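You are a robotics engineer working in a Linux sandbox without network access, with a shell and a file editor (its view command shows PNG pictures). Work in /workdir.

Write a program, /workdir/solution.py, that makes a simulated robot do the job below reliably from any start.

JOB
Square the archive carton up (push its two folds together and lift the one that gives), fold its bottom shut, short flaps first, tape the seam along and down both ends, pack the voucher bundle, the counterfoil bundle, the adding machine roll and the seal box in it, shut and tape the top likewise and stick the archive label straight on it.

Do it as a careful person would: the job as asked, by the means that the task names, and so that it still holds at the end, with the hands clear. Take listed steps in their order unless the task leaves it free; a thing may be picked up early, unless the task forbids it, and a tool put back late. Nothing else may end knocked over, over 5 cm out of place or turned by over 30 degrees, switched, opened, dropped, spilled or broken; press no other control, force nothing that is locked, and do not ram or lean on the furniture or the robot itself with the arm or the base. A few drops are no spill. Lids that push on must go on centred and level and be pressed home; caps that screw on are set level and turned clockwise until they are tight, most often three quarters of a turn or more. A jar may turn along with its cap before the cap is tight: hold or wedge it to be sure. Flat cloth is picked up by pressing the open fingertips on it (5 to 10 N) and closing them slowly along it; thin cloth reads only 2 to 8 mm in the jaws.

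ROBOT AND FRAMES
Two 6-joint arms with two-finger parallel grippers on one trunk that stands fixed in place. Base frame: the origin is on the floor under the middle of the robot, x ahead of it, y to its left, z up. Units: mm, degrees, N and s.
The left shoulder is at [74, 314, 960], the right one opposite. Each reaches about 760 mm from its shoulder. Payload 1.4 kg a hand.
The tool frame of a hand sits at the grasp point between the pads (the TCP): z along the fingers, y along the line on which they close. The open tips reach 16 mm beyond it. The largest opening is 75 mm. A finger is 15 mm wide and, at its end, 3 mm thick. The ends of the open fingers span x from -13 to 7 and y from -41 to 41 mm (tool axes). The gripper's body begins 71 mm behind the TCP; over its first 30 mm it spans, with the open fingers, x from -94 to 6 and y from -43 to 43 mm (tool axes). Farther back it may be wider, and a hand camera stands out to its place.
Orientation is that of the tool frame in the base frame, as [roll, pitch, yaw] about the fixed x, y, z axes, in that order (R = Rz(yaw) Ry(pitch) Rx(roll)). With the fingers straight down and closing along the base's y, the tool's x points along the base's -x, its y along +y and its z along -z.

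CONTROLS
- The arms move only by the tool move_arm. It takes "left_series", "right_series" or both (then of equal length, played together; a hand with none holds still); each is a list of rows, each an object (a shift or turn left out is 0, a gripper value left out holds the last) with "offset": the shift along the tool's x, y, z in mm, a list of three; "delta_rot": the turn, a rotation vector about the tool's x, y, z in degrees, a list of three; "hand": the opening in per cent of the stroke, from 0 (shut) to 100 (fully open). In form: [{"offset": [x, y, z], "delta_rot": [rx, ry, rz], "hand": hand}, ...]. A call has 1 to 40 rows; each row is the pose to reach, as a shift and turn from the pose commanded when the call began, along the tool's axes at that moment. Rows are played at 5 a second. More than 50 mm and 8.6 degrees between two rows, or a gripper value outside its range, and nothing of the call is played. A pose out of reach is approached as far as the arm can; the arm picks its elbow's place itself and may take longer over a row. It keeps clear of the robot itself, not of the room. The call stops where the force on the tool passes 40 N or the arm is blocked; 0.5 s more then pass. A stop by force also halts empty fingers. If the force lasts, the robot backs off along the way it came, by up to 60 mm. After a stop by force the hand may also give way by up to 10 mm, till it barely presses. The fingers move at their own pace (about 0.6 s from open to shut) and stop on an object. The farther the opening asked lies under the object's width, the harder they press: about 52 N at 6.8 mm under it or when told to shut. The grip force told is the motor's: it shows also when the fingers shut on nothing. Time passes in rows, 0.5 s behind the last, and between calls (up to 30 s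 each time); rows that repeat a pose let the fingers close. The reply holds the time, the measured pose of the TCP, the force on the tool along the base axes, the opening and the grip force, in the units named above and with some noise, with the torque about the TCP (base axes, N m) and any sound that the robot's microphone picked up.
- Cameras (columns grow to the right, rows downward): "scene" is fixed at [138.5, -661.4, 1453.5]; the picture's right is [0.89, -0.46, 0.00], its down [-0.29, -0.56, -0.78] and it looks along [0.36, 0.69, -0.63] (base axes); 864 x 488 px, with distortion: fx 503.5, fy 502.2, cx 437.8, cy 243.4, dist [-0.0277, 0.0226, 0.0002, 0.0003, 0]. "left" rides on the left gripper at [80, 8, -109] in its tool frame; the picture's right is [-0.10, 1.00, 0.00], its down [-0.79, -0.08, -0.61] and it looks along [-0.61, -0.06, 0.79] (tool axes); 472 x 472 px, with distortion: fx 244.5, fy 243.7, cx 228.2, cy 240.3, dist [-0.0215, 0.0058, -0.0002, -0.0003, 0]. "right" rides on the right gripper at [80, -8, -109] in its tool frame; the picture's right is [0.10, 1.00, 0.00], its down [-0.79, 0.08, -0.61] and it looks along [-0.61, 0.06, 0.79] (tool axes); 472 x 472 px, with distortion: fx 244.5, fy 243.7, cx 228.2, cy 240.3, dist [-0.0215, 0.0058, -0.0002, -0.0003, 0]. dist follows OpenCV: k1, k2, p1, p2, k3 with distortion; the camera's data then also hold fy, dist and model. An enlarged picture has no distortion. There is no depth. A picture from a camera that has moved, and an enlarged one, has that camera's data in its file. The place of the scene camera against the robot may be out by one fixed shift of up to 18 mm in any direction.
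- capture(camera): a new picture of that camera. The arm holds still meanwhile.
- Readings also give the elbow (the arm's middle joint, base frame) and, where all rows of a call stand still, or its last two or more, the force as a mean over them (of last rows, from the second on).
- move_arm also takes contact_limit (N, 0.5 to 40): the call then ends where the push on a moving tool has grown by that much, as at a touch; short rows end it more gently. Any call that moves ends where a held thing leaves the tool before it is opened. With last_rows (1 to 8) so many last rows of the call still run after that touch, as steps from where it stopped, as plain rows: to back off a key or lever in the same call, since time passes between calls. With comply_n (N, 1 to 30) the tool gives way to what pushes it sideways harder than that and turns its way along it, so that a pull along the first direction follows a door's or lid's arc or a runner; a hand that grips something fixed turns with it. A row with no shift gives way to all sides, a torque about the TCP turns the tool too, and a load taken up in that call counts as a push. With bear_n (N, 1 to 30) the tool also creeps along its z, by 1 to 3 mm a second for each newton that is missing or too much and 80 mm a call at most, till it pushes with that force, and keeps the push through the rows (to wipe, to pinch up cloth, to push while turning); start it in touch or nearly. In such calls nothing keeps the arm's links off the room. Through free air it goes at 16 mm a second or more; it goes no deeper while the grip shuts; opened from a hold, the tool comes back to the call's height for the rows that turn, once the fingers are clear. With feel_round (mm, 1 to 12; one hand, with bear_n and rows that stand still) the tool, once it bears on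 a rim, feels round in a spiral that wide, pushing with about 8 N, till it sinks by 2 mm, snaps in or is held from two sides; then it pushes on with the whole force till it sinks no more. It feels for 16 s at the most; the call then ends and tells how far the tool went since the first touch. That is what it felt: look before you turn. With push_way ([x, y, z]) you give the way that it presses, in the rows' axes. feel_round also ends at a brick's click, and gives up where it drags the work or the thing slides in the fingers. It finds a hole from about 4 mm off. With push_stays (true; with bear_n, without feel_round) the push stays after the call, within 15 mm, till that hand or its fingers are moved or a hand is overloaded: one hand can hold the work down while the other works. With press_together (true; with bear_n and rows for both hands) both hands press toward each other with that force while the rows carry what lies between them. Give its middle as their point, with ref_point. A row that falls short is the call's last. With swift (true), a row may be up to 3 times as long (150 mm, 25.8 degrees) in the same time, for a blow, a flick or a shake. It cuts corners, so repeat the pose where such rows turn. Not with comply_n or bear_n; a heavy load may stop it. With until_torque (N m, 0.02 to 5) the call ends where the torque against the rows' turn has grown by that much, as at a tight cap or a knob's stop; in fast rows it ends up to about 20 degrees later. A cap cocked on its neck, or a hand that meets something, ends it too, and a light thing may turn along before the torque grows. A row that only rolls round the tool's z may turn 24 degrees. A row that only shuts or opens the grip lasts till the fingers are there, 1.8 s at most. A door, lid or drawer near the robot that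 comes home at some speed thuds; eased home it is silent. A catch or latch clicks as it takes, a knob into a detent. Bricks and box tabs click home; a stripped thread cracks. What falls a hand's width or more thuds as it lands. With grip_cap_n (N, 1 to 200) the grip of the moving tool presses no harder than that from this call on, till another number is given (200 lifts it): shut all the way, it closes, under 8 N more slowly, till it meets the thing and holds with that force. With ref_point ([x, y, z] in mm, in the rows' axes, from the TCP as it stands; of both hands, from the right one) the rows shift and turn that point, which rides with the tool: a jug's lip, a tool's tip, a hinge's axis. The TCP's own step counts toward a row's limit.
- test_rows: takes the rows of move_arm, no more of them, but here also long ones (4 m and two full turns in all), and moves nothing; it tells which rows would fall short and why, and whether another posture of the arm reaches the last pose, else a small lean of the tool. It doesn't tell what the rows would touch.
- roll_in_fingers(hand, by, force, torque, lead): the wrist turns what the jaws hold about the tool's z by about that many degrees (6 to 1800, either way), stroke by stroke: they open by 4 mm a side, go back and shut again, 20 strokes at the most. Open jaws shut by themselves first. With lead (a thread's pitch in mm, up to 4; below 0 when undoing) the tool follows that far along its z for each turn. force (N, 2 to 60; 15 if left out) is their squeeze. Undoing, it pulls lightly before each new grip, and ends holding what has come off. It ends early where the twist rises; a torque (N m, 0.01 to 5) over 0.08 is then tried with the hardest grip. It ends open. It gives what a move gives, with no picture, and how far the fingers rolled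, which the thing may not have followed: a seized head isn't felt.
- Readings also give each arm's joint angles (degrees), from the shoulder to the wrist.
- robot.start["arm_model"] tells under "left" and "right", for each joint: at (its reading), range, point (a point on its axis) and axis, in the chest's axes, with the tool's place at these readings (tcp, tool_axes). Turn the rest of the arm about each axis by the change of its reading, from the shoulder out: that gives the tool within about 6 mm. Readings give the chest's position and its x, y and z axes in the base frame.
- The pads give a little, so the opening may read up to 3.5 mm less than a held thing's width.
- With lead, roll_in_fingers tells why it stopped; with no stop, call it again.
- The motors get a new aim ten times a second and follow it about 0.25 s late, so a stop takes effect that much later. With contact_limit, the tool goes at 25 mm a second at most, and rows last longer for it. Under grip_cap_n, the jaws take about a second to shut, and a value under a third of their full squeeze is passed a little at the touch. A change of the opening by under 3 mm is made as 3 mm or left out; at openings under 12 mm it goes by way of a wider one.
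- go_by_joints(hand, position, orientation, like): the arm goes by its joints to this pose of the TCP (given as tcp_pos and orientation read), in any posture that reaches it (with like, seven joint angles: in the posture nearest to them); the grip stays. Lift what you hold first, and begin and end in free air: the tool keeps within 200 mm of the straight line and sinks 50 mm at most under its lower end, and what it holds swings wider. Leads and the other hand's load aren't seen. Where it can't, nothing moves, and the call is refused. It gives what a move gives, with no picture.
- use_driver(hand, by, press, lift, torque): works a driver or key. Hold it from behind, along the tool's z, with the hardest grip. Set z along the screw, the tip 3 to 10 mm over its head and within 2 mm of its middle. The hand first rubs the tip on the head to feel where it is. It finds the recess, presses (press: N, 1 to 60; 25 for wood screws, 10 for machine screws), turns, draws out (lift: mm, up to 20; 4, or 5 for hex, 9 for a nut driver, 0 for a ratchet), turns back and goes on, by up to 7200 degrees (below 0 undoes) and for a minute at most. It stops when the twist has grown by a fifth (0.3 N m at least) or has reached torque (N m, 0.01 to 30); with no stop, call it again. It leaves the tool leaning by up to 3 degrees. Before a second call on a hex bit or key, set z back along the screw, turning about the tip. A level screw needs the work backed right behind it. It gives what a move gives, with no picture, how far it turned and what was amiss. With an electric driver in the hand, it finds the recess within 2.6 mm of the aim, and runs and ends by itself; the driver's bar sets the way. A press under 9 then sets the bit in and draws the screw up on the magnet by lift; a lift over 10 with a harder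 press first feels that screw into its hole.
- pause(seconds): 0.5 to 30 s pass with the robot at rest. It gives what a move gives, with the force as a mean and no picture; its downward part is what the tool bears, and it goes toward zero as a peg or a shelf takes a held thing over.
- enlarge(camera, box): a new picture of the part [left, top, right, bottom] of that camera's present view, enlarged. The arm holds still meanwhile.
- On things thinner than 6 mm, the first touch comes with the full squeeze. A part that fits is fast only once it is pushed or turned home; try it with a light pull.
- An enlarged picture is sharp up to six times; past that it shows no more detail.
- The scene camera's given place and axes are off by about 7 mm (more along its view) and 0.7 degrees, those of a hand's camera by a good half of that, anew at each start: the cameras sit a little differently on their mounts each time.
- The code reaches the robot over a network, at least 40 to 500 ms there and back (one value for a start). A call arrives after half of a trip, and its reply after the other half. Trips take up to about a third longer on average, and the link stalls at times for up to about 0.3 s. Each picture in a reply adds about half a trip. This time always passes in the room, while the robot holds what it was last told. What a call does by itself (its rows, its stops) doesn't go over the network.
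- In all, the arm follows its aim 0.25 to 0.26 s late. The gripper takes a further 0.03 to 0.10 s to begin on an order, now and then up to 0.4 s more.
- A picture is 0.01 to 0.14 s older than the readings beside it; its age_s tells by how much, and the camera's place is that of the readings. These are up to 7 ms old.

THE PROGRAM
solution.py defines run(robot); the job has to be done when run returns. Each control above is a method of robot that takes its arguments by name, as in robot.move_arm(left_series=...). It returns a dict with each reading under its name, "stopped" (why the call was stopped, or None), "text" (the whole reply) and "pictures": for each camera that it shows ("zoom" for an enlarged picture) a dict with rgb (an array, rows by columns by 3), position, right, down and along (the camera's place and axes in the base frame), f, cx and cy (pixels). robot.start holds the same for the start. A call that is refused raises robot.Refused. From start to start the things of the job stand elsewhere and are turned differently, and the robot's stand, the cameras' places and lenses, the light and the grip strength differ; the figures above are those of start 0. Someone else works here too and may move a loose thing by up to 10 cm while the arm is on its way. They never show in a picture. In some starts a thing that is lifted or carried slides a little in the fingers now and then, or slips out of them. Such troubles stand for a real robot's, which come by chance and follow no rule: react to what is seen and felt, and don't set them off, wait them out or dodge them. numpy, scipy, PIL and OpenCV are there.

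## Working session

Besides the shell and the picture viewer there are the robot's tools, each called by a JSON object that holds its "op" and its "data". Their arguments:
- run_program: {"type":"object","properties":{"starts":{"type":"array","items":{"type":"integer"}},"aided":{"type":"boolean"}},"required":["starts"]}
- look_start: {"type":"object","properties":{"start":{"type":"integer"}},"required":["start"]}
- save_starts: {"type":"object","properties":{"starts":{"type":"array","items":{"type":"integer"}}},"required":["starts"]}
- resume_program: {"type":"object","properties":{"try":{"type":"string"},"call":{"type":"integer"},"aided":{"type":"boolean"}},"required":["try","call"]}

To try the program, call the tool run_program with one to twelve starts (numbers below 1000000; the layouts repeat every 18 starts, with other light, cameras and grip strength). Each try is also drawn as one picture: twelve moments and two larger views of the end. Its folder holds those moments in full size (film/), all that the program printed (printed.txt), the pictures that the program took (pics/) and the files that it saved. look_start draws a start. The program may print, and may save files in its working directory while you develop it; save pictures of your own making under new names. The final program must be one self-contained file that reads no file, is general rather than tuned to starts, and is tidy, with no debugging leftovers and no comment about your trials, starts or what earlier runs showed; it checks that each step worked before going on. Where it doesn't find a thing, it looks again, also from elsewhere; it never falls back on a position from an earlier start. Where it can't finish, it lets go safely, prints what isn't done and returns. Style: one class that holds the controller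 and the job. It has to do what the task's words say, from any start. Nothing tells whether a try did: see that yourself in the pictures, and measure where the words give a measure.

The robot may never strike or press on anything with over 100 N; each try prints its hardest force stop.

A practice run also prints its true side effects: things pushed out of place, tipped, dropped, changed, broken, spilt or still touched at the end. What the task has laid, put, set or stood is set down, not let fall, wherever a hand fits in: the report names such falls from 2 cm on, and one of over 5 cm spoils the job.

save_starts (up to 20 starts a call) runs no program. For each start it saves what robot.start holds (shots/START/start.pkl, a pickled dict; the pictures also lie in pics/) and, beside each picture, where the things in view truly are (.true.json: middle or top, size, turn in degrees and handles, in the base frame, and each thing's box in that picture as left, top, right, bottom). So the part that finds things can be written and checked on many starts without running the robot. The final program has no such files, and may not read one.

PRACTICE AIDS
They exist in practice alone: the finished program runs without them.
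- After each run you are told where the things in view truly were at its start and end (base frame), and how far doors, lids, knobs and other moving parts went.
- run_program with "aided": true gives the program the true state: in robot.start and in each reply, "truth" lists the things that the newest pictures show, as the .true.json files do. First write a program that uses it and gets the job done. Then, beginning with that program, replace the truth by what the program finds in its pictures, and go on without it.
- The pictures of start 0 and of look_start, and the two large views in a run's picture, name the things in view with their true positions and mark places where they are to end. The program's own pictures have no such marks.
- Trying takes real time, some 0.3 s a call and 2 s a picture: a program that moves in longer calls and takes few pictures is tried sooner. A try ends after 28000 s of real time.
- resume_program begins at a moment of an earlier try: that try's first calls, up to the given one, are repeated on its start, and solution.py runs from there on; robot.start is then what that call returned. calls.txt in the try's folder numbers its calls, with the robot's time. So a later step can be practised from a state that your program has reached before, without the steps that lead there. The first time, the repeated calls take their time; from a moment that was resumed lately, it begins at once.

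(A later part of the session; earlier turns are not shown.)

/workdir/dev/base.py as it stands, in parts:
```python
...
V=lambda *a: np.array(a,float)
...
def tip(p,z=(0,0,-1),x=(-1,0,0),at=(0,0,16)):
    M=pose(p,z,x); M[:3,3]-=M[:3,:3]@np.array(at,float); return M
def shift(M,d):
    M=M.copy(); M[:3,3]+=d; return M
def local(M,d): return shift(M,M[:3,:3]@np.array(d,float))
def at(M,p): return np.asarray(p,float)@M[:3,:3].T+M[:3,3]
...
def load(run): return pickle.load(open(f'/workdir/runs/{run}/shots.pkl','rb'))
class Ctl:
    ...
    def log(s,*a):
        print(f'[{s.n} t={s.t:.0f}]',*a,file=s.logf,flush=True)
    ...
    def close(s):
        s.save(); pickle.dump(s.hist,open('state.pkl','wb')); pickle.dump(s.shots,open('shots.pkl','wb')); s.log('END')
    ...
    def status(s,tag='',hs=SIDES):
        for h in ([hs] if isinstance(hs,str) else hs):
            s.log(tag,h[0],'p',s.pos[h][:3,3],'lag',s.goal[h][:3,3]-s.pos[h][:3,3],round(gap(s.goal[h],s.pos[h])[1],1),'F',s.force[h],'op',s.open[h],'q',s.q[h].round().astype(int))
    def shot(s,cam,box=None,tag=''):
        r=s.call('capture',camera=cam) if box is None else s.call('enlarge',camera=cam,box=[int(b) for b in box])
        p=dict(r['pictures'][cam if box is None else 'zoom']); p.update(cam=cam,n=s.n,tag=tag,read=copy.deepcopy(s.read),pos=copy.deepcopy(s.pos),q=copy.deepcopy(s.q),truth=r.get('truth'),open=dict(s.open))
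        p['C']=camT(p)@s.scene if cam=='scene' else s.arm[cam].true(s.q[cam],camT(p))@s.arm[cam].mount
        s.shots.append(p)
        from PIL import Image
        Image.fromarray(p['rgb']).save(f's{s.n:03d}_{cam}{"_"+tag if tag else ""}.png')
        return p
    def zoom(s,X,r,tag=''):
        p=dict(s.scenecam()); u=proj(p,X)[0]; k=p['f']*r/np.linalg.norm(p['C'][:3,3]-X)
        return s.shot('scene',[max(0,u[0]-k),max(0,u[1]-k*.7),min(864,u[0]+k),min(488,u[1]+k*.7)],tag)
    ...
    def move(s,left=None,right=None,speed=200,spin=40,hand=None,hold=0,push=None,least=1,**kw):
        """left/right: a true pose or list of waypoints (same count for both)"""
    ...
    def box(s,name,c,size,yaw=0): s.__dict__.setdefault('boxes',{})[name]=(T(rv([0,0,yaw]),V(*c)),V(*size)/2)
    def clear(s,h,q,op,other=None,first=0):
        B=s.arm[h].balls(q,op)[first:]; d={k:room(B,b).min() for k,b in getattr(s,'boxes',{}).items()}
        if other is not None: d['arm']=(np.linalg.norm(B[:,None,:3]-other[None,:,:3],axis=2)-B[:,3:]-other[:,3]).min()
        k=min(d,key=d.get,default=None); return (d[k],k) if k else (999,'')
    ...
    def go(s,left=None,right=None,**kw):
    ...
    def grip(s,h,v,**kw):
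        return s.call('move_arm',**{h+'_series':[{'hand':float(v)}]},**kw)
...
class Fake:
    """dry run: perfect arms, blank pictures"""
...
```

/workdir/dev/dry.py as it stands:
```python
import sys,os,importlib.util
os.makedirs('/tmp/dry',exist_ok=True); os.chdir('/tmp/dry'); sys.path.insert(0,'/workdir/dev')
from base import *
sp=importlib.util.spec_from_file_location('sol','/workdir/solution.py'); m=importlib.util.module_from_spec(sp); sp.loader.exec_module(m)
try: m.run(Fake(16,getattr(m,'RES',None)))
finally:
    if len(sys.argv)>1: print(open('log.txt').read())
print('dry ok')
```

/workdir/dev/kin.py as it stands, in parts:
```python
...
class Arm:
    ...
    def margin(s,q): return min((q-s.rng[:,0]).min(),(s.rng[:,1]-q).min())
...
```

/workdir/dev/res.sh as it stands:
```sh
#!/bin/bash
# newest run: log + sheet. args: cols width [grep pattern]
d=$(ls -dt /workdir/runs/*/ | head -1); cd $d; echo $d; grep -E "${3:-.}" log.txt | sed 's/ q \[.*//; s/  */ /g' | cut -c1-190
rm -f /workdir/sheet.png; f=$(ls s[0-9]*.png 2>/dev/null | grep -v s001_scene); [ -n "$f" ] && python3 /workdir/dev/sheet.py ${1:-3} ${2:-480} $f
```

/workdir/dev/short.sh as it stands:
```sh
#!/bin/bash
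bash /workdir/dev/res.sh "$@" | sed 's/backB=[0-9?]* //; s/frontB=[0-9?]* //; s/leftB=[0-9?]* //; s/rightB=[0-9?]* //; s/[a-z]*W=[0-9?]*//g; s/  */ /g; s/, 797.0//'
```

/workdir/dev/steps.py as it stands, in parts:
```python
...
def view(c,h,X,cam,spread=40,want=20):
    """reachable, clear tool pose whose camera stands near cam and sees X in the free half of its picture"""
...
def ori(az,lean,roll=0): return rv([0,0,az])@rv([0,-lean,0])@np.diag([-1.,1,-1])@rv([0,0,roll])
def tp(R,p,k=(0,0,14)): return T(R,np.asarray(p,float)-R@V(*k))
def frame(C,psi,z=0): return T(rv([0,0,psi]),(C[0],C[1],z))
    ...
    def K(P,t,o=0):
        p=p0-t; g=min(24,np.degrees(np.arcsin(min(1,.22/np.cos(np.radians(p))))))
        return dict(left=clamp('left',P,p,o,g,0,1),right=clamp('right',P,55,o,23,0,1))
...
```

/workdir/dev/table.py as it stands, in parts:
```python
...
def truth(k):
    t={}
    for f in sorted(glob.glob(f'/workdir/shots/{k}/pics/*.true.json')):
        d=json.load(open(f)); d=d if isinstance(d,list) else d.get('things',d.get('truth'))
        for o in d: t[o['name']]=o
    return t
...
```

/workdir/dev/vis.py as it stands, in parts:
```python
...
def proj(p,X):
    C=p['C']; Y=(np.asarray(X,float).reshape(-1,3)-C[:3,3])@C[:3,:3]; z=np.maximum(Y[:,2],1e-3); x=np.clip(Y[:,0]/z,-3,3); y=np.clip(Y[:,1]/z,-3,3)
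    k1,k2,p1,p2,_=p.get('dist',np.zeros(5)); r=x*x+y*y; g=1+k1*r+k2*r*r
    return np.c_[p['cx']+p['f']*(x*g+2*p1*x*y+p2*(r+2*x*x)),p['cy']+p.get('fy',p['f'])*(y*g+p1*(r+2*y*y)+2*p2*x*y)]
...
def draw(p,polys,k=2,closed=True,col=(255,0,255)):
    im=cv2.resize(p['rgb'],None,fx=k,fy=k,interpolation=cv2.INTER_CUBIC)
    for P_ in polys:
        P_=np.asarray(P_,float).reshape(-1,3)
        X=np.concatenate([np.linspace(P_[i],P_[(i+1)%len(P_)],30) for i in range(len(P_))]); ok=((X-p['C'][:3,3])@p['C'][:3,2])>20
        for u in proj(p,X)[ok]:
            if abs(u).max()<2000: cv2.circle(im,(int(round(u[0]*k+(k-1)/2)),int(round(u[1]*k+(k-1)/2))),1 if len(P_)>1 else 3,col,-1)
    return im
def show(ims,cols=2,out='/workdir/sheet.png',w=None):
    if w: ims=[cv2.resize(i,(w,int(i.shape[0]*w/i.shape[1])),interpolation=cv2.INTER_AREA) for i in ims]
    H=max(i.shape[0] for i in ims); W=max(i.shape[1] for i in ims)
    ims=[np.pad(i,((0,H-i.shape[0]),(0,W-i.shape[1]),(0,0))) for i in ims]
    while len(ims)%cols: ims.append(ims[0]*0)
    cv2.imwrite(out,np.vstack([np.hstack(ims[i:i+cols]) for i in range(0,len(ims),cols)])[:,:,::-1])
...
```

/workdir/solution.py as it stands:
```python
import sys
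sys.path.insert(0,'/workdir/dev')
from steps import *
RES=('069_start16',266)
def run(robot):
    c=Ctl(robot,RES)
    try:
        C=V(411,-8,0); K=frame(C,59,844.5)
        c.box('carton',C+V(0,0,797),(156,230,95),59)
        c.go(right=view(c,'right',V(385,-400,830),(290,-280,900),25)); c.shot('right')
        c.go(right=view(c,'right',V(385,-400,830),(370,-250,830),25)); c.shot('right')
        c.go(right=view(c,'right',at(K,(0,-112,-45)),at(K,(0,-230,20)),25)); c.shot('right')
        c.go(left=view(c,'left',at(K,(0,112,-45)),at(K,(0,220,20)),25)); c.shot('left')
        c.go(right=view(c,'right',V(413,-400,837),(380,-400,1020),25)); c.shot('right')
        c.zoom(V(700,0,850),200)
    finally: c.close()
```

View /workdir/sheet.png

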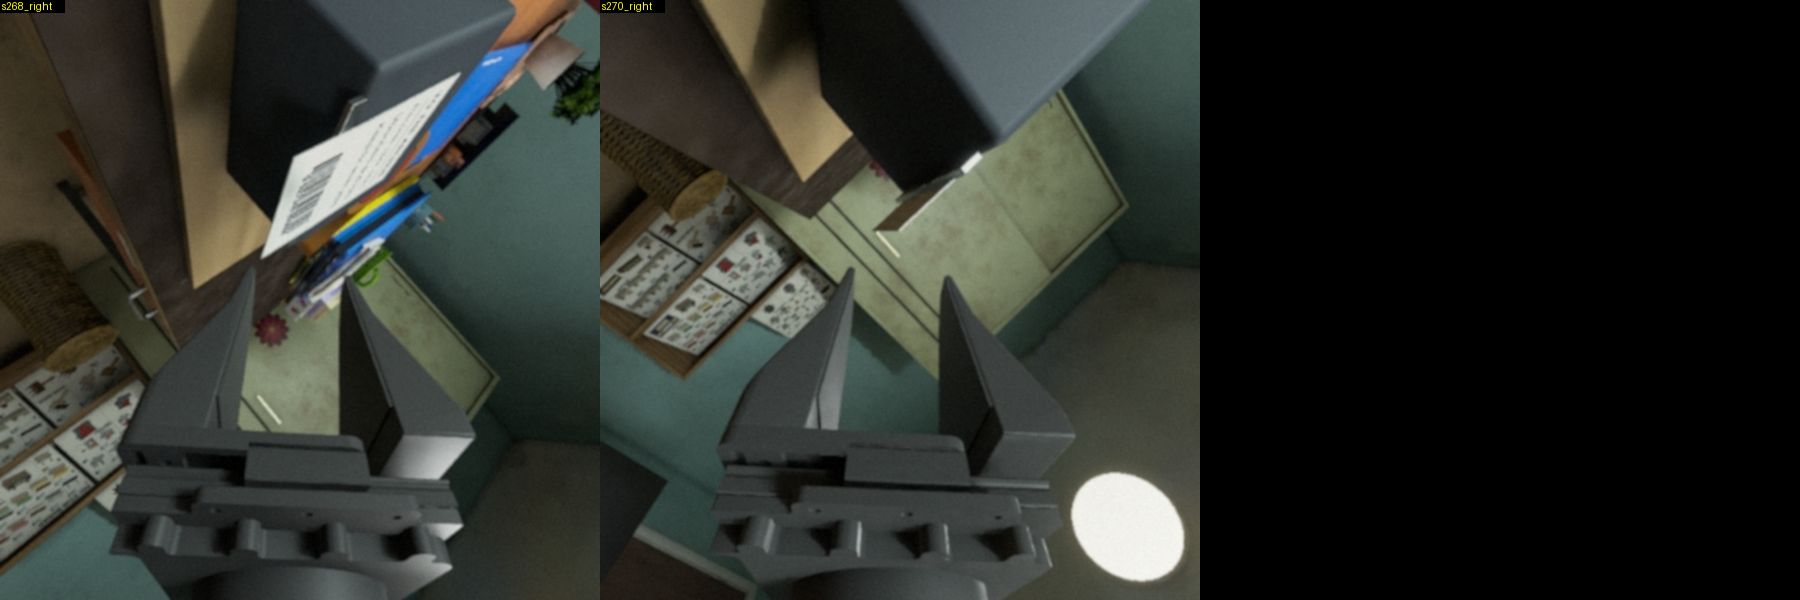

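```bash
cd /workdir; cat > /tmp/a.py <<'E'
import sys; sys.path.insert(0,'/workdir/dev')
from steps import *
S=load('070_start16')
for t in S[0]['truth']:
    if 'label' in t['name'] or 'leaf' in t['name']: print(t)
for t in S[1]['truth']:
    if 'leaf' in t['name']: print(t)
L=[(356,-438,837),(470,-438,837),(470,-362,837),(356,-362,837)]
F=[(379,-459,830),(499,-459,830),(499,-341,830),(379,-341,830)]
ims=[draw(p,[L,F],3) for p in S]
print([p['C'][:3,3] for p in S])
show([ims[0][50:750,500:1200],ims[1][150:850,400:1100]])
E
python3 /tmp/a.py; grep -il leaf runs/*/solution.py | head; ls runs/00*/*.png | head -30
```

```text
{'name': 'archive label', 'centre': [413.0, -400.0, 837.0], 'size': [76.0, 114.0, 0.0], 'yaw': -90.0, 'tilt': 0, 'foot_top_z': [836.0, 838.0]}
{'name': 'label feeder', 'centre': [439.0, -400.0, 799.0], 'size': [120.0, 118.0, 75.0], 'yaw': -90.0, 'tilt': 0, 'foot_top_z': [762.0, 837.0]}
{'name': 'carton leaflet', 'centre': [745.0, -100.0, 883.0], 'size': [420.0, 193.0, 265.0], 'yaw': -90.0, 'tilt': 0, 'foot_top_z': [750.0, 1015.0]}
{'name': 'carton leaflet', 'centre': [745.0, -100.0, 883.0], 'size': [420.0, 193.0, 265.0], 'yaw': -90.0, 'tilt': 0, 'foot_top_z': [750.0, 1015.0]}
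[array([ 286.8, -281.1,  887.5]), array([ 342.5, -253.8,  822.8])]
runs/002_start0/film.png
runs/004_start16/film.png
runs/004_start3/film.png
runs/005_start16/film.png
runs/006_start16/film.png
runs/006_start16/s002_scene.png
runs/006_start16/s004_right.png
runs/006_start16/s006_right.png
runs/006_start16/s008_right.png
runs/006_start16/s010_right.png
runs/006_start16/s012_right.png
runs/006_start16/s014_right.png
runs/006_start16/s016_right.png
runs/006_start16/s018_right.png
runs/006_start16/s020_right.png
runs/006_start16/s022_right.png
runs/006_start16/s024_right.png
runs/006_start16/s026_right.png
runs/006_start16/s028_right.png
runs/006_start16/s030_right.png
runs/006_start16/s032_right.png
runs/006_start16/s034_right.png
runs/006_start16/s036_right.png
runs/006_start16/s038_right.png
runs/006_start16/s041_left.png
runs/006_start16/s043_left.png
runs/006_start16/s045_left.png
runs/006_start16/s047_left.png
runs/006_start16/s049_left.png
runs/006_start16/s051_left.png
```

View /workdir/sheet.png

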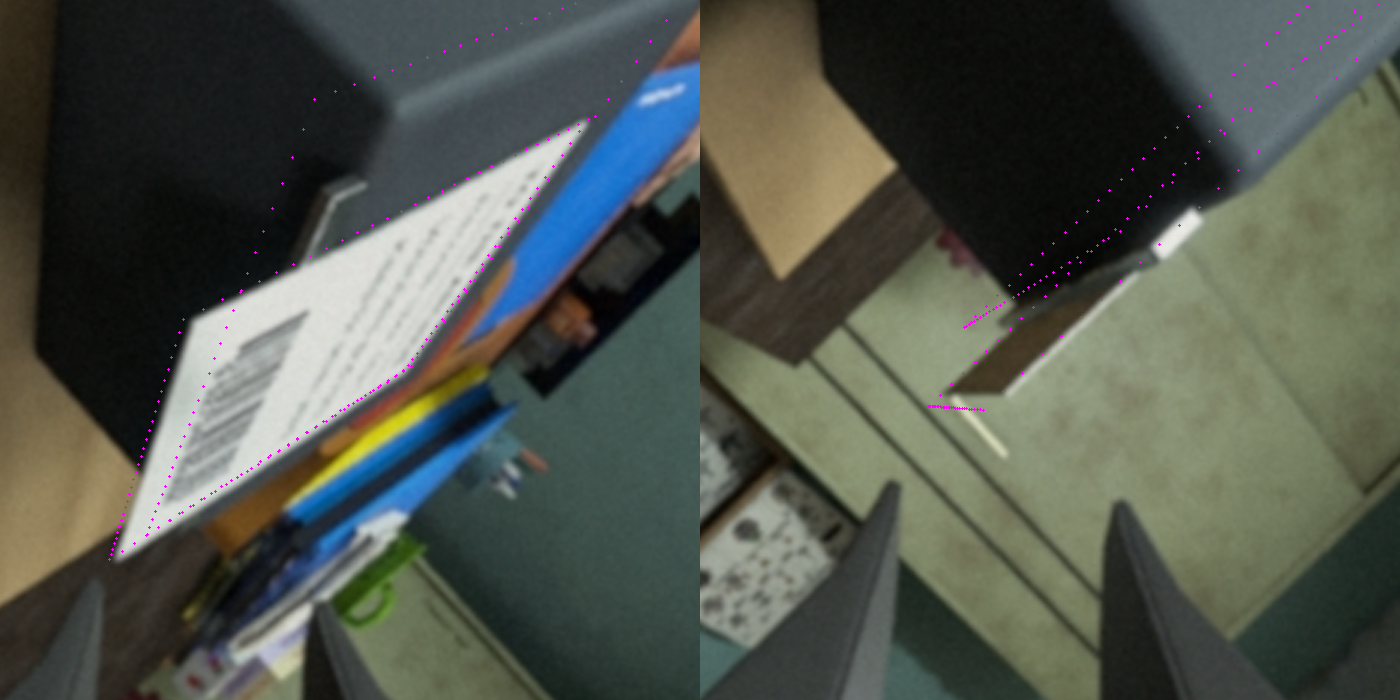

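```bash
cd /workdir; cat > /tmp/a.py <<'E'
import sys; sys.path.insert(0,'/workdir/dev')
from steps import *
c=Ctl(Fake(16),None,None); a=c.arm['right']
c.box('table',(725,0,700),(800,2000,100)); c.box('deck',(0,0,790),(300,1000,200))
for dx,dy in ((0,0),(-67,0),(-67,150),(-67,-97),(50,150),(50,-97)):
    c.box('feeder',(439+dx,-400+dy,799),(120,118,76)); out=[]
    for az in (-90,-60,-40,-20,0,20,40,60,90):
        s=''
        for roll in (90,-90):
            for el in range(0,61,5):
                M=tp(ori(az,90-el,roll),(368+dx,-400+dy-25*np.sin(np.radians(az)),837),(0,0,8)); ok=0
                for q0 in ([0,40,90,0,90,90],[0,40,90,0,90,-90],[0,60,60,-40,30,0],[0,60,60,-40,150,0]):
                    q,e=a.ik(M,q0)
                    if e<1 and a.margin(q)>2 and c.clear('right',q,20,first=16)[0]>5: ok=1;break
                if ok: break
            s+='%3s'%(el if ok else '-')
        out.append(s)
    print(dx,dy,' |'.join(out))
E
cd /tmp && python3 a.py; cd /workdir; cat > solution.py <<'E'
import sys
sys.path.insert(0,'/workdir/dev')
from steps import *
RES=('069_start16',266)
def run(robot):
    c=Ctl(robot,RES)
    try:
        C=V(411,-8,0); K=frame(C,59,844.5)
        c.box('carton',C+V(0,0,797),(156,230,95),59); c.box('leaflet',(760,-100,850),(100,400,200))
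        c.go(left=view(c,'left',V(720,-120,850),(500,-50,1000),25)); p=c.shot('left'); u=proj(p,V(700,-150,830))[0]; c.shot('left',[u[0]-90,u[1]-90,u[0]+90,u[1]+90])
        c.go(left=view(c,'left',at(K,(0,112,-45)),at(K,(-40,230,60)),40)); c.shot('left')
    finally: c.close()
E
python3 dev/dry.py v 2>&1 | grep -E "NEAR|dry|Error|tilt"
```

```text
0 0  10 15 |  -  5 | 35 20 | 35 30 | 25 35 | 15  - |  5  - | 20 10 | 45  -
-67 0   5 10 |  - 30 | 50 35 | 50 50 | 35 50 | 35  - | 35  - | 30 10 | 40 35
-67 150  25 30 |  - 30 |  - 35 |  - 35 | 55 45 | 45 55 | 35  - | 30  - | 15 10
-67 -97   -  5 | 40 30 | 40 40 | 35 40 | 20  - | 35  - | 15 10 | 35  - | 55 50
50 150   - 45 |  - 10 |  -  5 | 20 15 | 25 25 | 20 25 | 10 20 |  5  - | 25  -
50 -97   -  5 | 20 10 | 25 20 | 20 20 | 10 20 |  5  - | 10  - | 40  - |  -  -
dry ok
```

```bash
cd /workdir; cat > solution.py <<'E'
import sys
sys.path.insert(0,'/workdir/dev')
from steps import *
RES=('069_start16',266)
def run(robot):
    c=Ctl(robot,RES)
    try:
        C=V(411,-8,0); K=frame(C,59,844.5)
        c.box('carton',C+V(0,0,797),(156,230,95),59); c.box('leaflet',(760,-100,850),(100,400,200))
        c.go(left=view(c,'left',V(720,-120,850),(500,-50,1000),25)); p=c.shot('left'); u=np.clip(proj(p,V(700,-150,830))[0],91,380); c.shot('left',[u[0]-90,u[1]-90,u[0]+90,u[1]+90])
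        c.go(left=view(c,'left',at(K,(0,112,-45)),at(K,(-40,230,60)),40)); c.shot('left')
        lab=lambda t:c.log(t,{k:v for k,v in c.truth['archive label'].items() if k in('centre','yaw','tilt','foot_top_z','size','n')})
        G=tp(ori(0,60,90),(364,-400,837),(0,0,6))
        c.go(right=local(G,(0,0,-35)),hand={'right':35}); c.move(right=G,speed=50); c.shot('right'); lab('at')
        c.grip('right',0); c.status('pinched','right'); c.shot('right'); lab('pinched')
        c.move(right=shift(G,(-5,0,25)),speed=30); c.status('up','right'); c.shot('right'); lab('up')
        c.move(right=shift(G,(-10,0,80)),speed=40); c.status('up','right'); c.shot('right'); lab('up'); c.zoom(V(400,-400,870),130)
    finally: c.close()
E
python3 dev/dry.py v 2>&1 | grep -E "NEAR|dry|Error|tilt" | cut -c1-100
```

```text
[274 t=16] at {'centre': [413.0, -400.0, 837.0], 'size': [76.0, 114.0, 0.0], 'yaw': -90.0, 'tilt': 0
[276 t=17] pinched {'centre': [413.0, -400.0, 837.0], 'size': [76.0, 114.0, 0.0], 'yaw': -90.0, 'til
[278 t=19] up {'centre': [413.0, -400.0, 837.0], 'size': [76.0, 114.0, 0.0], 'yaw': -90.0, 'tilt': 0
[280 t=21] up {'centre': [413.0, -400.0, 837.0], 'size': [76.0, 114.0, 0.0], 'yaw': -90.0, 'tilt': 0
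dry ok
```

{"op": "resume_program", "data": {"try": "069_start16", "call": 266, "aided": true}}

```text
start 16: the program ran to its end; ended at 644 s after 15 calls; force stops 0; side effects: archive label is still touched; picture: runs/071_start16/film.png
truly, at the start (base frame, mm): archive carton middle [480.0, -10.0, 752.0], turned -90.0 degrees; voucher bundle middle [394.0, 282.0, 776.0], turned -99.0 degrees; archive carton inside top [440.0, -10.0, 828.0], turned -90.0 degrees; counterfoil bundle middle [590.0, 251.0, 774.0], turned -99.0 degrees; adding machine roll middle [499.0, 310.0, 781.0], turned -99.0 degrees; seal box middle [485.0, 223.0, 777.0], turned -99.0 degrees; archive label middle [413.0, -400.0, 837.0], turned -90.0 degrees; label feeder middle [439.0, -400.0, 799.0], turned -90.0 degrees; tape board middle [495.0, -470.0, 764.0], turned -90.0 degrees; red tape gun middle [559.0, -472.0, 791.0], turned -90.0 degrees; archive carton right bottom flap middle [400.0, -195.0, 754.0], turned to -0.0 degrees (shut 90.0, open 0.0); archive carton back bottom flap middle [396.0, -160.0, 761.0], turned to 0.0 degrees (shut 90.0, open 0.0); goods board middle [495.0, 266.0, 764.0], turned -99.0 degrees; archive carton back wall middle [480.0, -160.0, 761.0], turned to 178.0 degrees (shut 90.0, open 0.0)
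truly, at the end (base frame, mm): archive carton middle [448.0, 59.0, 797.0], turned -31.0 degrees; archive label middle [391.0, -400.0, 881.0], turned -91.0 degrees; archive carton left wall middle [314.0, 49.0, 797.0], turned to 87.8 degrees (shut 90.0, open 0.0); archive carton left top flap middle [348.0, 30.0, 839.0], turned to 90.0 degrees (shut 90.0, open 0.0); label feeder middle [440.0, -400.0, 799.0], turned -90.0 degrees; archive carton front top flap middle [428.0, 26.0, 843.0], turned to 90.3 degrees (shut 90.0, open 0.0); archive carton front bottom flap middle [428.0, 26.0, 752.0], turned to 90.0 degrees (shut 90.0, open 0.0); archive carton back top flap middle [393.0, -43.0, 843.0], turned to 90.3 degrees (shut 90.0, open 0.0); archive carton back wall middle [374.0, -76.0, 797.0], turned to 92.2 degrees (shut 90.0, open 0.0); tape board middle [495.0, -470.0, 764.0], turned -90.0 degrees; archive carton right top flap middle [473.0, -47.0, 839.0], turned to 90.7 degrees (shut 90.0, open 0.0); red tape gun middle [553.0, -474.0, 791.0], turned -90.0 degrees; goods board middle [495.0, 266.0, 764.0], turned -99.0 degrees; archive carton right wall middle [507.0, -66.0, 797.0], turned to 87.8 degrees (shut 90.0, open 0.0); stationery drawer middle [464.0, -50.0, 637.0], slid to 0.0 (shut 0.0, open 270.0)
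truly, parts that move: archive carton right bottom flap turns from 90 (shut) to 0 (open) degrees: -0 at the start, -0 to -0 on the way, -0 at the end; archive carton back bottom flap turns from 90 (shut) to 0 (open) degrees: 0 at the start, 0 to 0 on the way, 0 at the end; archive carton back wall turns from 90 (shut) to 0 (open) degrees: 178 at the start, 92.2 to 178 on the way, 92.2 at the end; archive carton front top flap turns from 90 (shut) to 0 (open) degrees: 90.3 at the start, 90.3 to 90.3 on the way, 90.3 at the end; archive carton left top flap turns from 90 (shut) to 0 (open) degrees: 90 at the start, 90 to 90 on the way, 90 at the end; archive carton left wall turns from 90 (shut) to 0 (open) degrees: 87.8 at the start, 87.8 to 87.8 on the way, 87.8 at the end; archive carton back top flap turns from 90 (shut) to 0 (open) degrees: 90.3 at the start, 90.3 to 90.3 on the way, 90.3 at the end; archive carton front bottom flap turns from 90 (shut) to 0 (open) degrees: 90 at the start, 90 to 90 on the way, 90 at the end
```

```bash
cd /workdir; bash dev/short.sh 4 480 | tail -20
```

```text
/workdir/runs/071_start16/
[274 t=635] at {'centre': [413.0, -400.0, 837.0], 'size': [76.0, 114.0, 0.0], 'yaw': -90.0, 'tilt': 0, 'foot_top_z': [836.0, 838.0], 'n': 274}
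[275 t=637] pinched r p [ 361.4 -401. 854.4] lag [ -2.6 1. -14.4] 3.1 F [-4.5 -0.7 4.4] op 0.3
[276 t=637] pinched {'centre': [415.0, -400.0, 846.0], 'size': [76.0, 114.0, 0.0], 'yaw': -90.0, 'tilt': 0, 'foot_top_z': [837.0, 855.0], 'n': 276}
[277 t=640] up r p [ 355.4 -399.3 865.9] lag [-1.6 -0.7 -0.9] 0.5 F [ 0.9 0. -0.7] op 0.3
[278 t=640] up {'centre': [408.0, -397.0, 851.0], 'size': [76.0, 114.0, 0.0], 'yaw': -90.0, 'tilt': 12, 'foot_top_z': [837.0, 864.0], 'n': 278}
[279 t=642] up r p [ 348.5 -399.6 918.4] lag [ 0.3 -0.4 1.6] 0.4 F [ 0.5 -0.6 -0.8] op 0.3
[280 t=642] up {'centre': [391.0, -400.0, 881.0], 'size': [76.0, 114.0, 0.0], 'yaw': -91.0, 'tilt': 43, 'foot_top_z': [844.0, 917.0], 'n': 280}
[281 t=642] END
```

View /workdir/sheet.png

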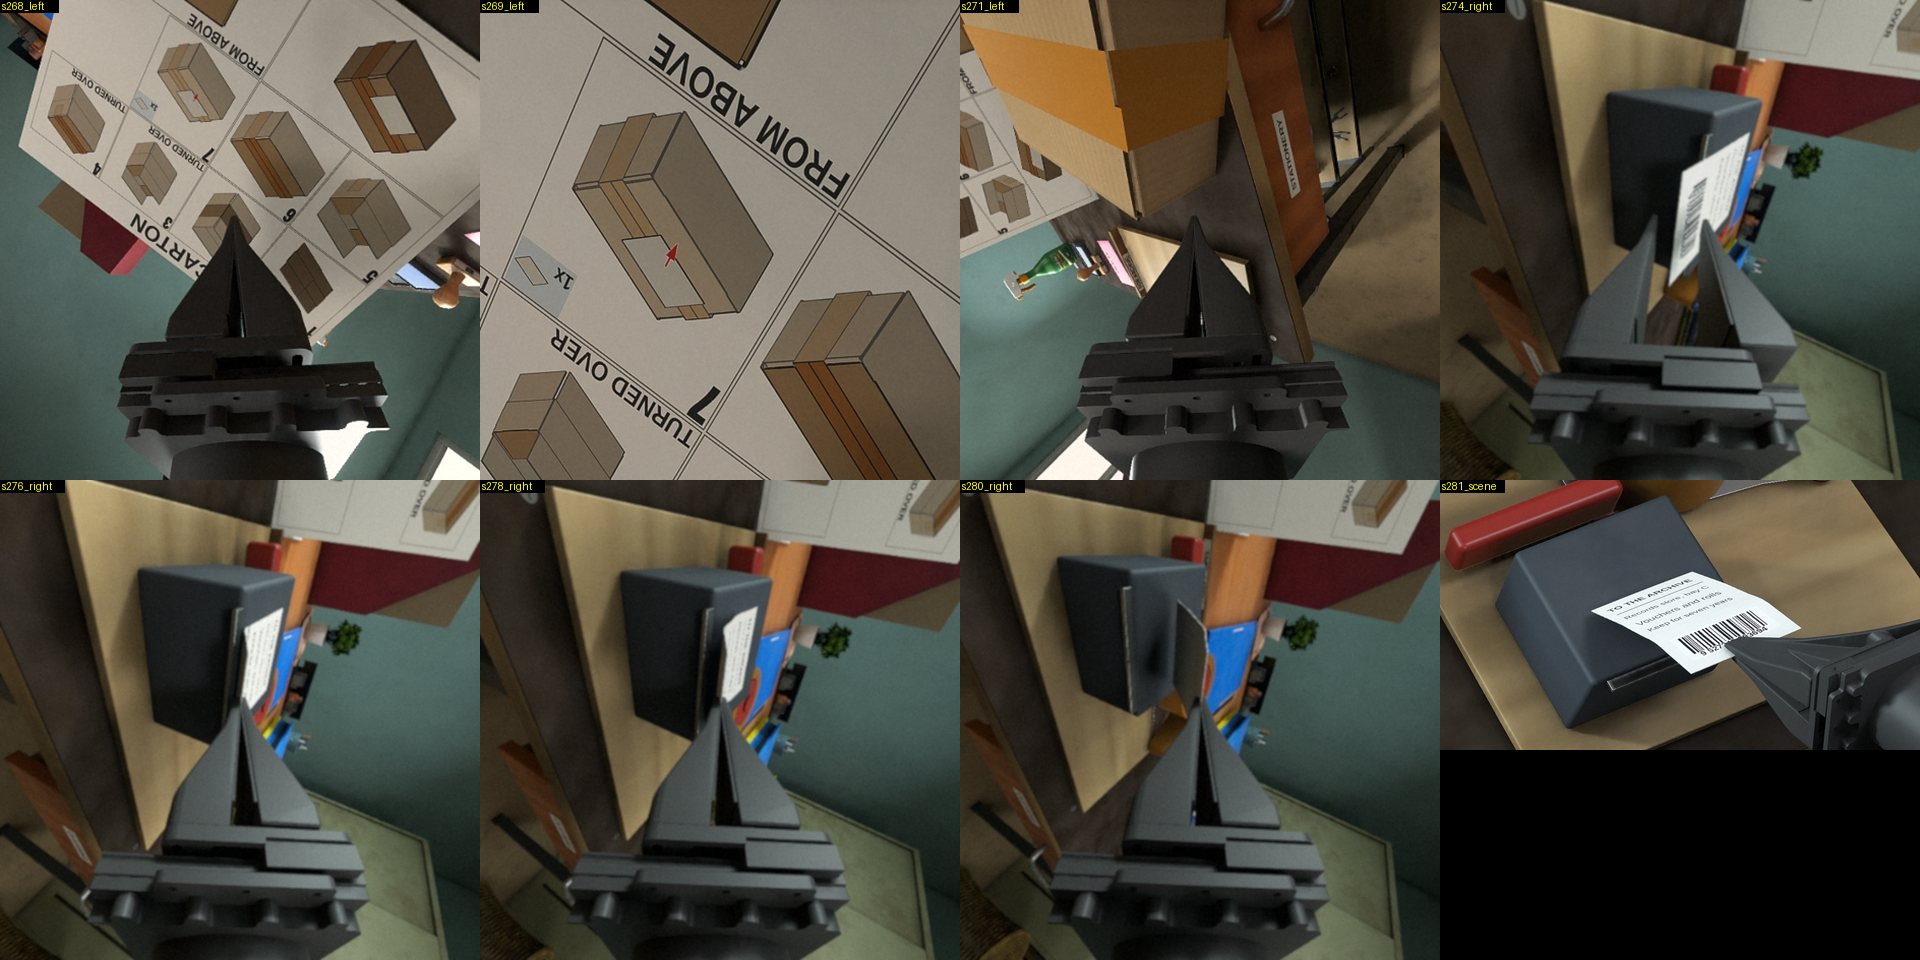

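```bash
cd /workdir
cat > solution.py <<'E'
import sys
sys.path.insert(0,'/workdir/dev')
from steps import *
RES=('071_start16',281)
def run(robot):
    c=Ctl(robot,RES)
    try:
        C=V(411,-8,0); K=frame(C,59,844.5); h='right'
        def lab(t):
            L=c.truth['archive label']; c.log(t,at(inv(K),L['centre']),L['yaw'],L['tilt'],L['foot_top_z'],L['n'],'tcp',at(inv(K),c.pos[h][:3,3]),c.force[h])
        P=lambda s,z,el=30:K@tp(ori(-90,90-el,90),(0,s,z),(0,0,0))
        c.go(left=tip((330,330,1000),(.4,0,-1)))
        c.move(right=shift(c.goal[h],(0,0,50)))
        c.go(right=P(27,110)); c.zoom(C+V(0,0,860),150); lab('over')
        for s,z in ((27,74),(38,58),(48,38),(55,18),(57,9)):
            c.move(right=P(s,z),speed=30); c.zoom(C+V(0,0,860),130); lab((s,z))
        c.move(right=P(57,16),hand={h:15},least=3); c.zoom(C+V(0,0,860),130); lab('open')
        c.move(right=P(85,22),speed=20); c.zoom(C+V(0,0,860),130); lab('back')
        c.move(right=P(110,70),speed=60); c.zoom(C+V(0,0,860),130); lab('off')
    finally: c.close()
E
python3 dev/dry.py v 2>&1 | grep -E "NEAR|dry|Error" | cut -c1-100
```

```text
  File "/workdir/dev/dry.py", line 5, in <module>
    raise RuntimeError(f'unreachable {h} {M[:3,3]} {e:.1f} {q.round()}')
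RuntimeError: unreachable right [387.9   5.9 954.5] 180.0 [  63.   29.   96.   63.  152. -118.]
```

```bash
cd /workdir; cat > /tmp/a.py <<'E'
import sys; sys.path.insert(0,'/workdir/dev')
from steps import *
c=Ctl(Fake(16),None,None); a=c.arm['right']
c.box('table',(725,0,700),(800,2000,100)); c.box('deck',(0,0,790),(300,1000,200))
for C in ((411,-8),(425,-60),(485,-30)):
  for psi in (0,30,60,90):
    K=frame(C,psi,844.5); out=[]
    for az,sg in ((-90,1),(90,-1)):
      for roll in (90,-90):
        s=''
        for z in (9,80):
            for el in range(10,61,5):
                M=K@tp(ori(az,90-el,roll),(0,sg*(57 if z<20 else 27),z),(0,0,0)); ok=0
                for q0 in ([0,40,90,0,90,90],[0,40,90,0,90,-90],[0,60,60,-40,30,0],[0,60,60,-40,150,0]):
                    q,e=a.ik(M,q0)
                    if e<1 and a.margin(q)>2 and c.clear('right',q,20,first=16)[0]>5: ok=1;break
                if ok: break
            s+='%3s'%(el if ok else '-')
        out.append(s)
    print(C,psi,' |'.join(out))
E
cd /tmp && python3 a.py
```

```text
(411, -8) 0   -  - |  -  - | 10 10 |  -  -
(411, -8) 30   -  - |  -  - | 45  - |  -  -
(411, -8) 60   -  - | 15 10 |  -  - |  -  -
(411, -8) 90   - 10 | 15 10 |  -  - |  -  -
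(425, -60) 0   -  - |  -  - | 10 10 |  -  -
(425, -60) 30   -  - |  -  - | 55  - |  -  -
(425, -60) 60   -  - | 10 10 |  -  - |  -  -
(425, -60) 90  20 10 | 15 10 |  -  - |  -  -
(485, -30) 0   -  - |  -  - | 10 10 |  -  -
(485, -30) 30   -  - |  -  - |  -  - |  -  -
(485, -30) 60   -  - | 10 10 |  -  - |  -  -
(485, -30) 90  10 10 | 10 10 |  -  - |  -  -
```

```bash
cd /workdir; cat > solution.py <<'E'
import sys
sys.path.insert(0,'/workdir/dev')
from steps import *
RES=('069_start16',266)
def run(robot):
    c=Ctl(robot,RES)
    try:
        C=V(411,-8,0); K=frame(C,59,844.5); h='right'
        c.box('carton',C+V(0,0,797),(156,230,95),59); c.box('leaflet',(760,-100,850),(100,400,200))
        def lab(t):
            L=c.truth['archive label']; c.log(t,at(inv(K),L['centre']),L['yaw'],L['tilt'],L['foot_top_z'],L['n'],'tcp',at(inv(K),c.pos[h][:3,3]),c.force[h])
        G=tp(ori(0,45,-90),(358,-400,838),(0,0,4))
        c.go(left=tip((330,330,1000),(.4,0,-1)),right=local(G,(0,0,-35)),hand={'right':30}); c.move(right=G,speed=50); c.shot('right'); lab('at')
        c.grip('right',0); c.status('pinched','right'); c.zoom(V(400,-400,850),110); lab('pinched')
        c.move(right=[shift(G,(0,0,20)),shift(G,(8,0,70)),shift(G,(8,0,130))],speed=50); c.status('up','right'); c.shot('right'); lab('up')
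        P=lambda s,z,el=30:K@tp(ori(-90,90-el,-90),(0,s,z),(0,0,0))
        c.go(right=P(27,110)); c.zoom(C+V(0,0,860),150); lab('over')
        for s,z in ((27,74),(38,58),(48,38),(55,18),(57,9)):
            c.move(right=P(s,z),speed=30); c.zoom(C+V(0,0,860),130); lab((s,z))
        c.move(right=P(57,16),hand={h:15},least=3); c.zoom(C+V(0,0,860),130); lab('open')
        c.move(right=P(85,22),speed=20); c.zoom(C+V(0,0,860),130); lab('back')
        c.move(right=P(110,70),speed=60); c.zoom(C+V(0,0,860),130); lab('off')
    finally: c.close()
E
python3 dev/dry.py v 2>&1 | grep -E "NEAR|dry|Error" | cut -c1-100
```

```text
  File "/workdir/dev/dry.py", line 5, in <module>
    if worst>2: raise RuntimeError(f'out of reach {h} {worst:.1f} {q.round()}')
RuntimeError: out of reach right 47.1 [ 72.  65.  37.  88. 150.  27.]
```

{"op": "resume_program", "data": {"try": "069_start16", "call": 266, "aided": true}}

```text
start 16: the program crashed; ended at 652 s after 23 calls; force stops 0; side effects: none; picture: runs/072_start16/film.png
truly, at the start (base frame, mm): archive carton middle [480.0, -10.0, 752.0], turned -90.0 degrees; voucher bundle middle [394.0, 282.0, 776.0], turned -99.0 degrees; archive carton inside top [440.0, -10.0, 828.0], turned -90.0 degrees; counterfoil bundle middle [590.0, 251.0, 774.0], turned -99.0 degrees; adding machine roll middle [499.0, 310.0, 781.0], turned -99.0 degrees; seal box middle [485.0, 223.0, 777.0], turned -99.0 degrees; archive label middle [413.0, -400.0, 837.0], turned -90.0 degrees; label feeder middle [439.0, -400.0, 799.0], turned -90.0 degrees; tape board middle [495.0, -470.0, 764.0], turned -90.0 degrees; red tape gun middle [559.0, -472.0, 791.0], turned -90.0 degrees; archive carton right bottom flap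 middle [400.0, -195.0, 754.0], turned to -0.0 degrees (shut 90.0, open 0.0); archive carton back bottom flap middle [396.0, -160.0, 761.0], turned to 0.0 degrees (shut 90.0, open 0.0); goods board middle [495.0, 266.0, 764.0], turned -99.0 degrees; archive carton back wall middle [480.0, -160.0, 761.0], turned to 178.0 degrees (shut 90.0, open 0.0)
truly, at the end (base frame, mm): archive carton middle [447.0, 59.0, 797.0], turned -31.0 degrees; archive label middle [416.0, -10.0, 845.0], turned -120.0 degrees; archive carton left top flap middle [347.0, 30.0, 839.0], turned to 90.0 degrees (shut 90.0, open 0.0); archive carton left wall middle [314.0, 48.0, 797.0], turned to 87.8 degrees (shut 90.0, open 0.0); archive carton front top flap middle [427.0, 26.0, 843.0], turned to 90.3 degrees (shut 90.0, open 0.0); archive carton back top flap middle [393.0, -43.0, 843.0], turned to 90.3 degrees (shut 90.0, open 0.0); archive carton left bottom flap middle [347.0, 30.0, 755.0], turned to 89.7 degrees (shut 90.0, open 0.0); archive carton back wall middle [373.0, -76.0, 797.0], turned to 92.2 degrees (shut 90.0, open 0.0); archive carton front bottom flap middle [427.0, 26.0, 752.0], turned to 90.0 degrees (shut 90.0, open 0.0); archive carton back bottom flap middle [393.0, -43.0, 752.0], turned to 90.0 degrees (shut 90.0, open 0.0); archive carton right top flap middle [473.0, -47.0, 839.0], turned to 90.7 degrees (shut 90.0, open 0.0); archive carton right wall middle [506.0, -66.0, 797.0], turned to 87.8 degrees (shut 90.0, open 0.0); stationery drawer middle [464.0, -50.0, 637.0], slid to 0.0 (shut 0.0, open 270.0); goods board middle [495.0, 266.0, 764.0], turned -99.0 degrees; carton leaflet middle [745.0, -100.0, 883.0], turned -90.0 degrees
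truly, parts that move: archive carton right bottom flap turns from 90 (shut) to 0 (open) degrees: -0 at the start, -0 to -0 on the way, -0 at the end; archive carton back bottom flap turns from 90 (shut) to 0 (open) degrees: 0 at the start, 0 to 90 on the way, 90 at the end; archive carton back wall turns from 90 (shut) to 0 (open) degrees: 178 at the start, 92.2 to 178 on the way, 92.2 at the end; archive carton front top flap turns from 90 (shut) to 0 (open) degrees: 90.3 at the start, 90.3 to 90.3 on the way, 90.3 at the end; archive carton left top flap turns from 90 (shut) to 0 (open) degrees: 90 at the start, 90 to 90 on the way, 90 at the end; archive carton left wall turns from 90 (shut) to 0 (open) degrees: 87.8 at the start, 87.8 to 87.8 on the way, 87.8 at the end; archive carton back top flap turns from 90 (shut) to 0 (open) degrees: 90.3 at the start, 90.3 to 90.3 on the way, 90.3 at the end; archive carton front bottom flap turns from 90 (shut) to 0 (open) degrees: 90 at the start, 90 to 90 on the way, 90 at the end
Traceback (most recent call last):
  File "solution.py", line 22, in run
    c.move(right=P(110,70),speed=60); c.zoom(C+V(0,0,860),130); lab('off')
    ~~~~~~^^^^^^^^^^^^^^^^^^^^^^^^^^
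  File "/workdir/dev/base.py", line 95, in move
    if worst>2: raise RuntimeError(f'out of reach {h} {worst:.1f} {q.round()}')
                ^^^^^^^^^^^^^^^^^^^^^^^^^^^^^^^^^^^^^^^^^^^^^^^^^^^^^^^^^^^^^^^
RuntimeError: out of reach right 47.1 [ 72.  65.  37.  88. 150.  27.]
```

```bash
cd /workdir; bash dev/short.sh 4 480 | tail -20
```

```text
/workdir/runs/072_start16/
[269 t=622] at [-335. -203.6 -7.5] -90.0 0 [836.0, 838.0] 269 tcp [-364.6 -152.6 -4.2] [-0.5 -0.5 1. ]
[270 t=623] pinched r p [ 371.3 -403.1 863.9] lag [-16.1 3.1 -23.1] 6.1 F [-7.1 1.9 7.7] op 0.0
[271 t=623] pinched [-330.9 -216.3 4.5] -90.0 2 [837.0, 861.0] 271 tcp [-359.1 -169.5 19.4] [-7.1 1.9 7.7]
[272 t=628] up r p [ 363.5 -399.8 969.5] lag [-0.3 -0.2 1.3] 0.3 F [0.3 0.4 0.6] op 0.0
[273 t=628] up [-341.8 -190.2 75.5] -89.0 55 [875.0, 965.0] 273 tcp [-360.4 -161.1 125. ] [0.3 0.4 0.6]
[275 t=633] over [ 0. -17.5 72.5] -120.0 42 [880.0, 953.0] 275 tcp [ 0.6 28.4 110.3] [-1.1 -4.5 -0.3]
[277 t=636] (27, 74) [ 0. -17.5 36.5] -120.0 43 [845.0, 918.0] 277 tcp [ 0.2 27.7 75.4] [0.3 0.1 0.4]
[279 t=638] (38, 58) [ 0.4 -16.1 28.5] -120.0 31 [844.0, 901.0] 279 tcp [ 0.3 37. 59.2] [ 0.2 -1.4 0. ]
[281 t=641] (48, 38) [ 0.3 -10.3 18.5] -120.0 18 [844.0, 881.0] 281 tcp [ 1. 46.9 38.9] [-0.3 -1.3 -1. ]
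[283 t=643] (55, 18) [ 1. -7.5 10.5] -120.0 2 [845.0, 866.0] 283 tcp [ 1.4 51.7 23.2] [ 2. -1.8 1. ]
[285 t=645] (57, 9) [ 0.2 -8.1 9.5] -120.0 1 [845.0, 863.0] 285 tcp [ 1.1 52.3 20.2] [ 0.4 -0.6 2.1]
[287 t=648] open [ 0. -5.8 4.5] -120.0 0 [845.0, 853.0] 287 tcp [ 0.4 53.3 16.1] [ 0.3 -0.9 -0.4]
[289 t=651] back [ 0.9 -5.3 0.5] -120.0 0 [845.0, 845.0] 289 tcp [ 0.4 83.6 23.8] [-0.1 -2.5 0.3]
[289 t=651] END
```

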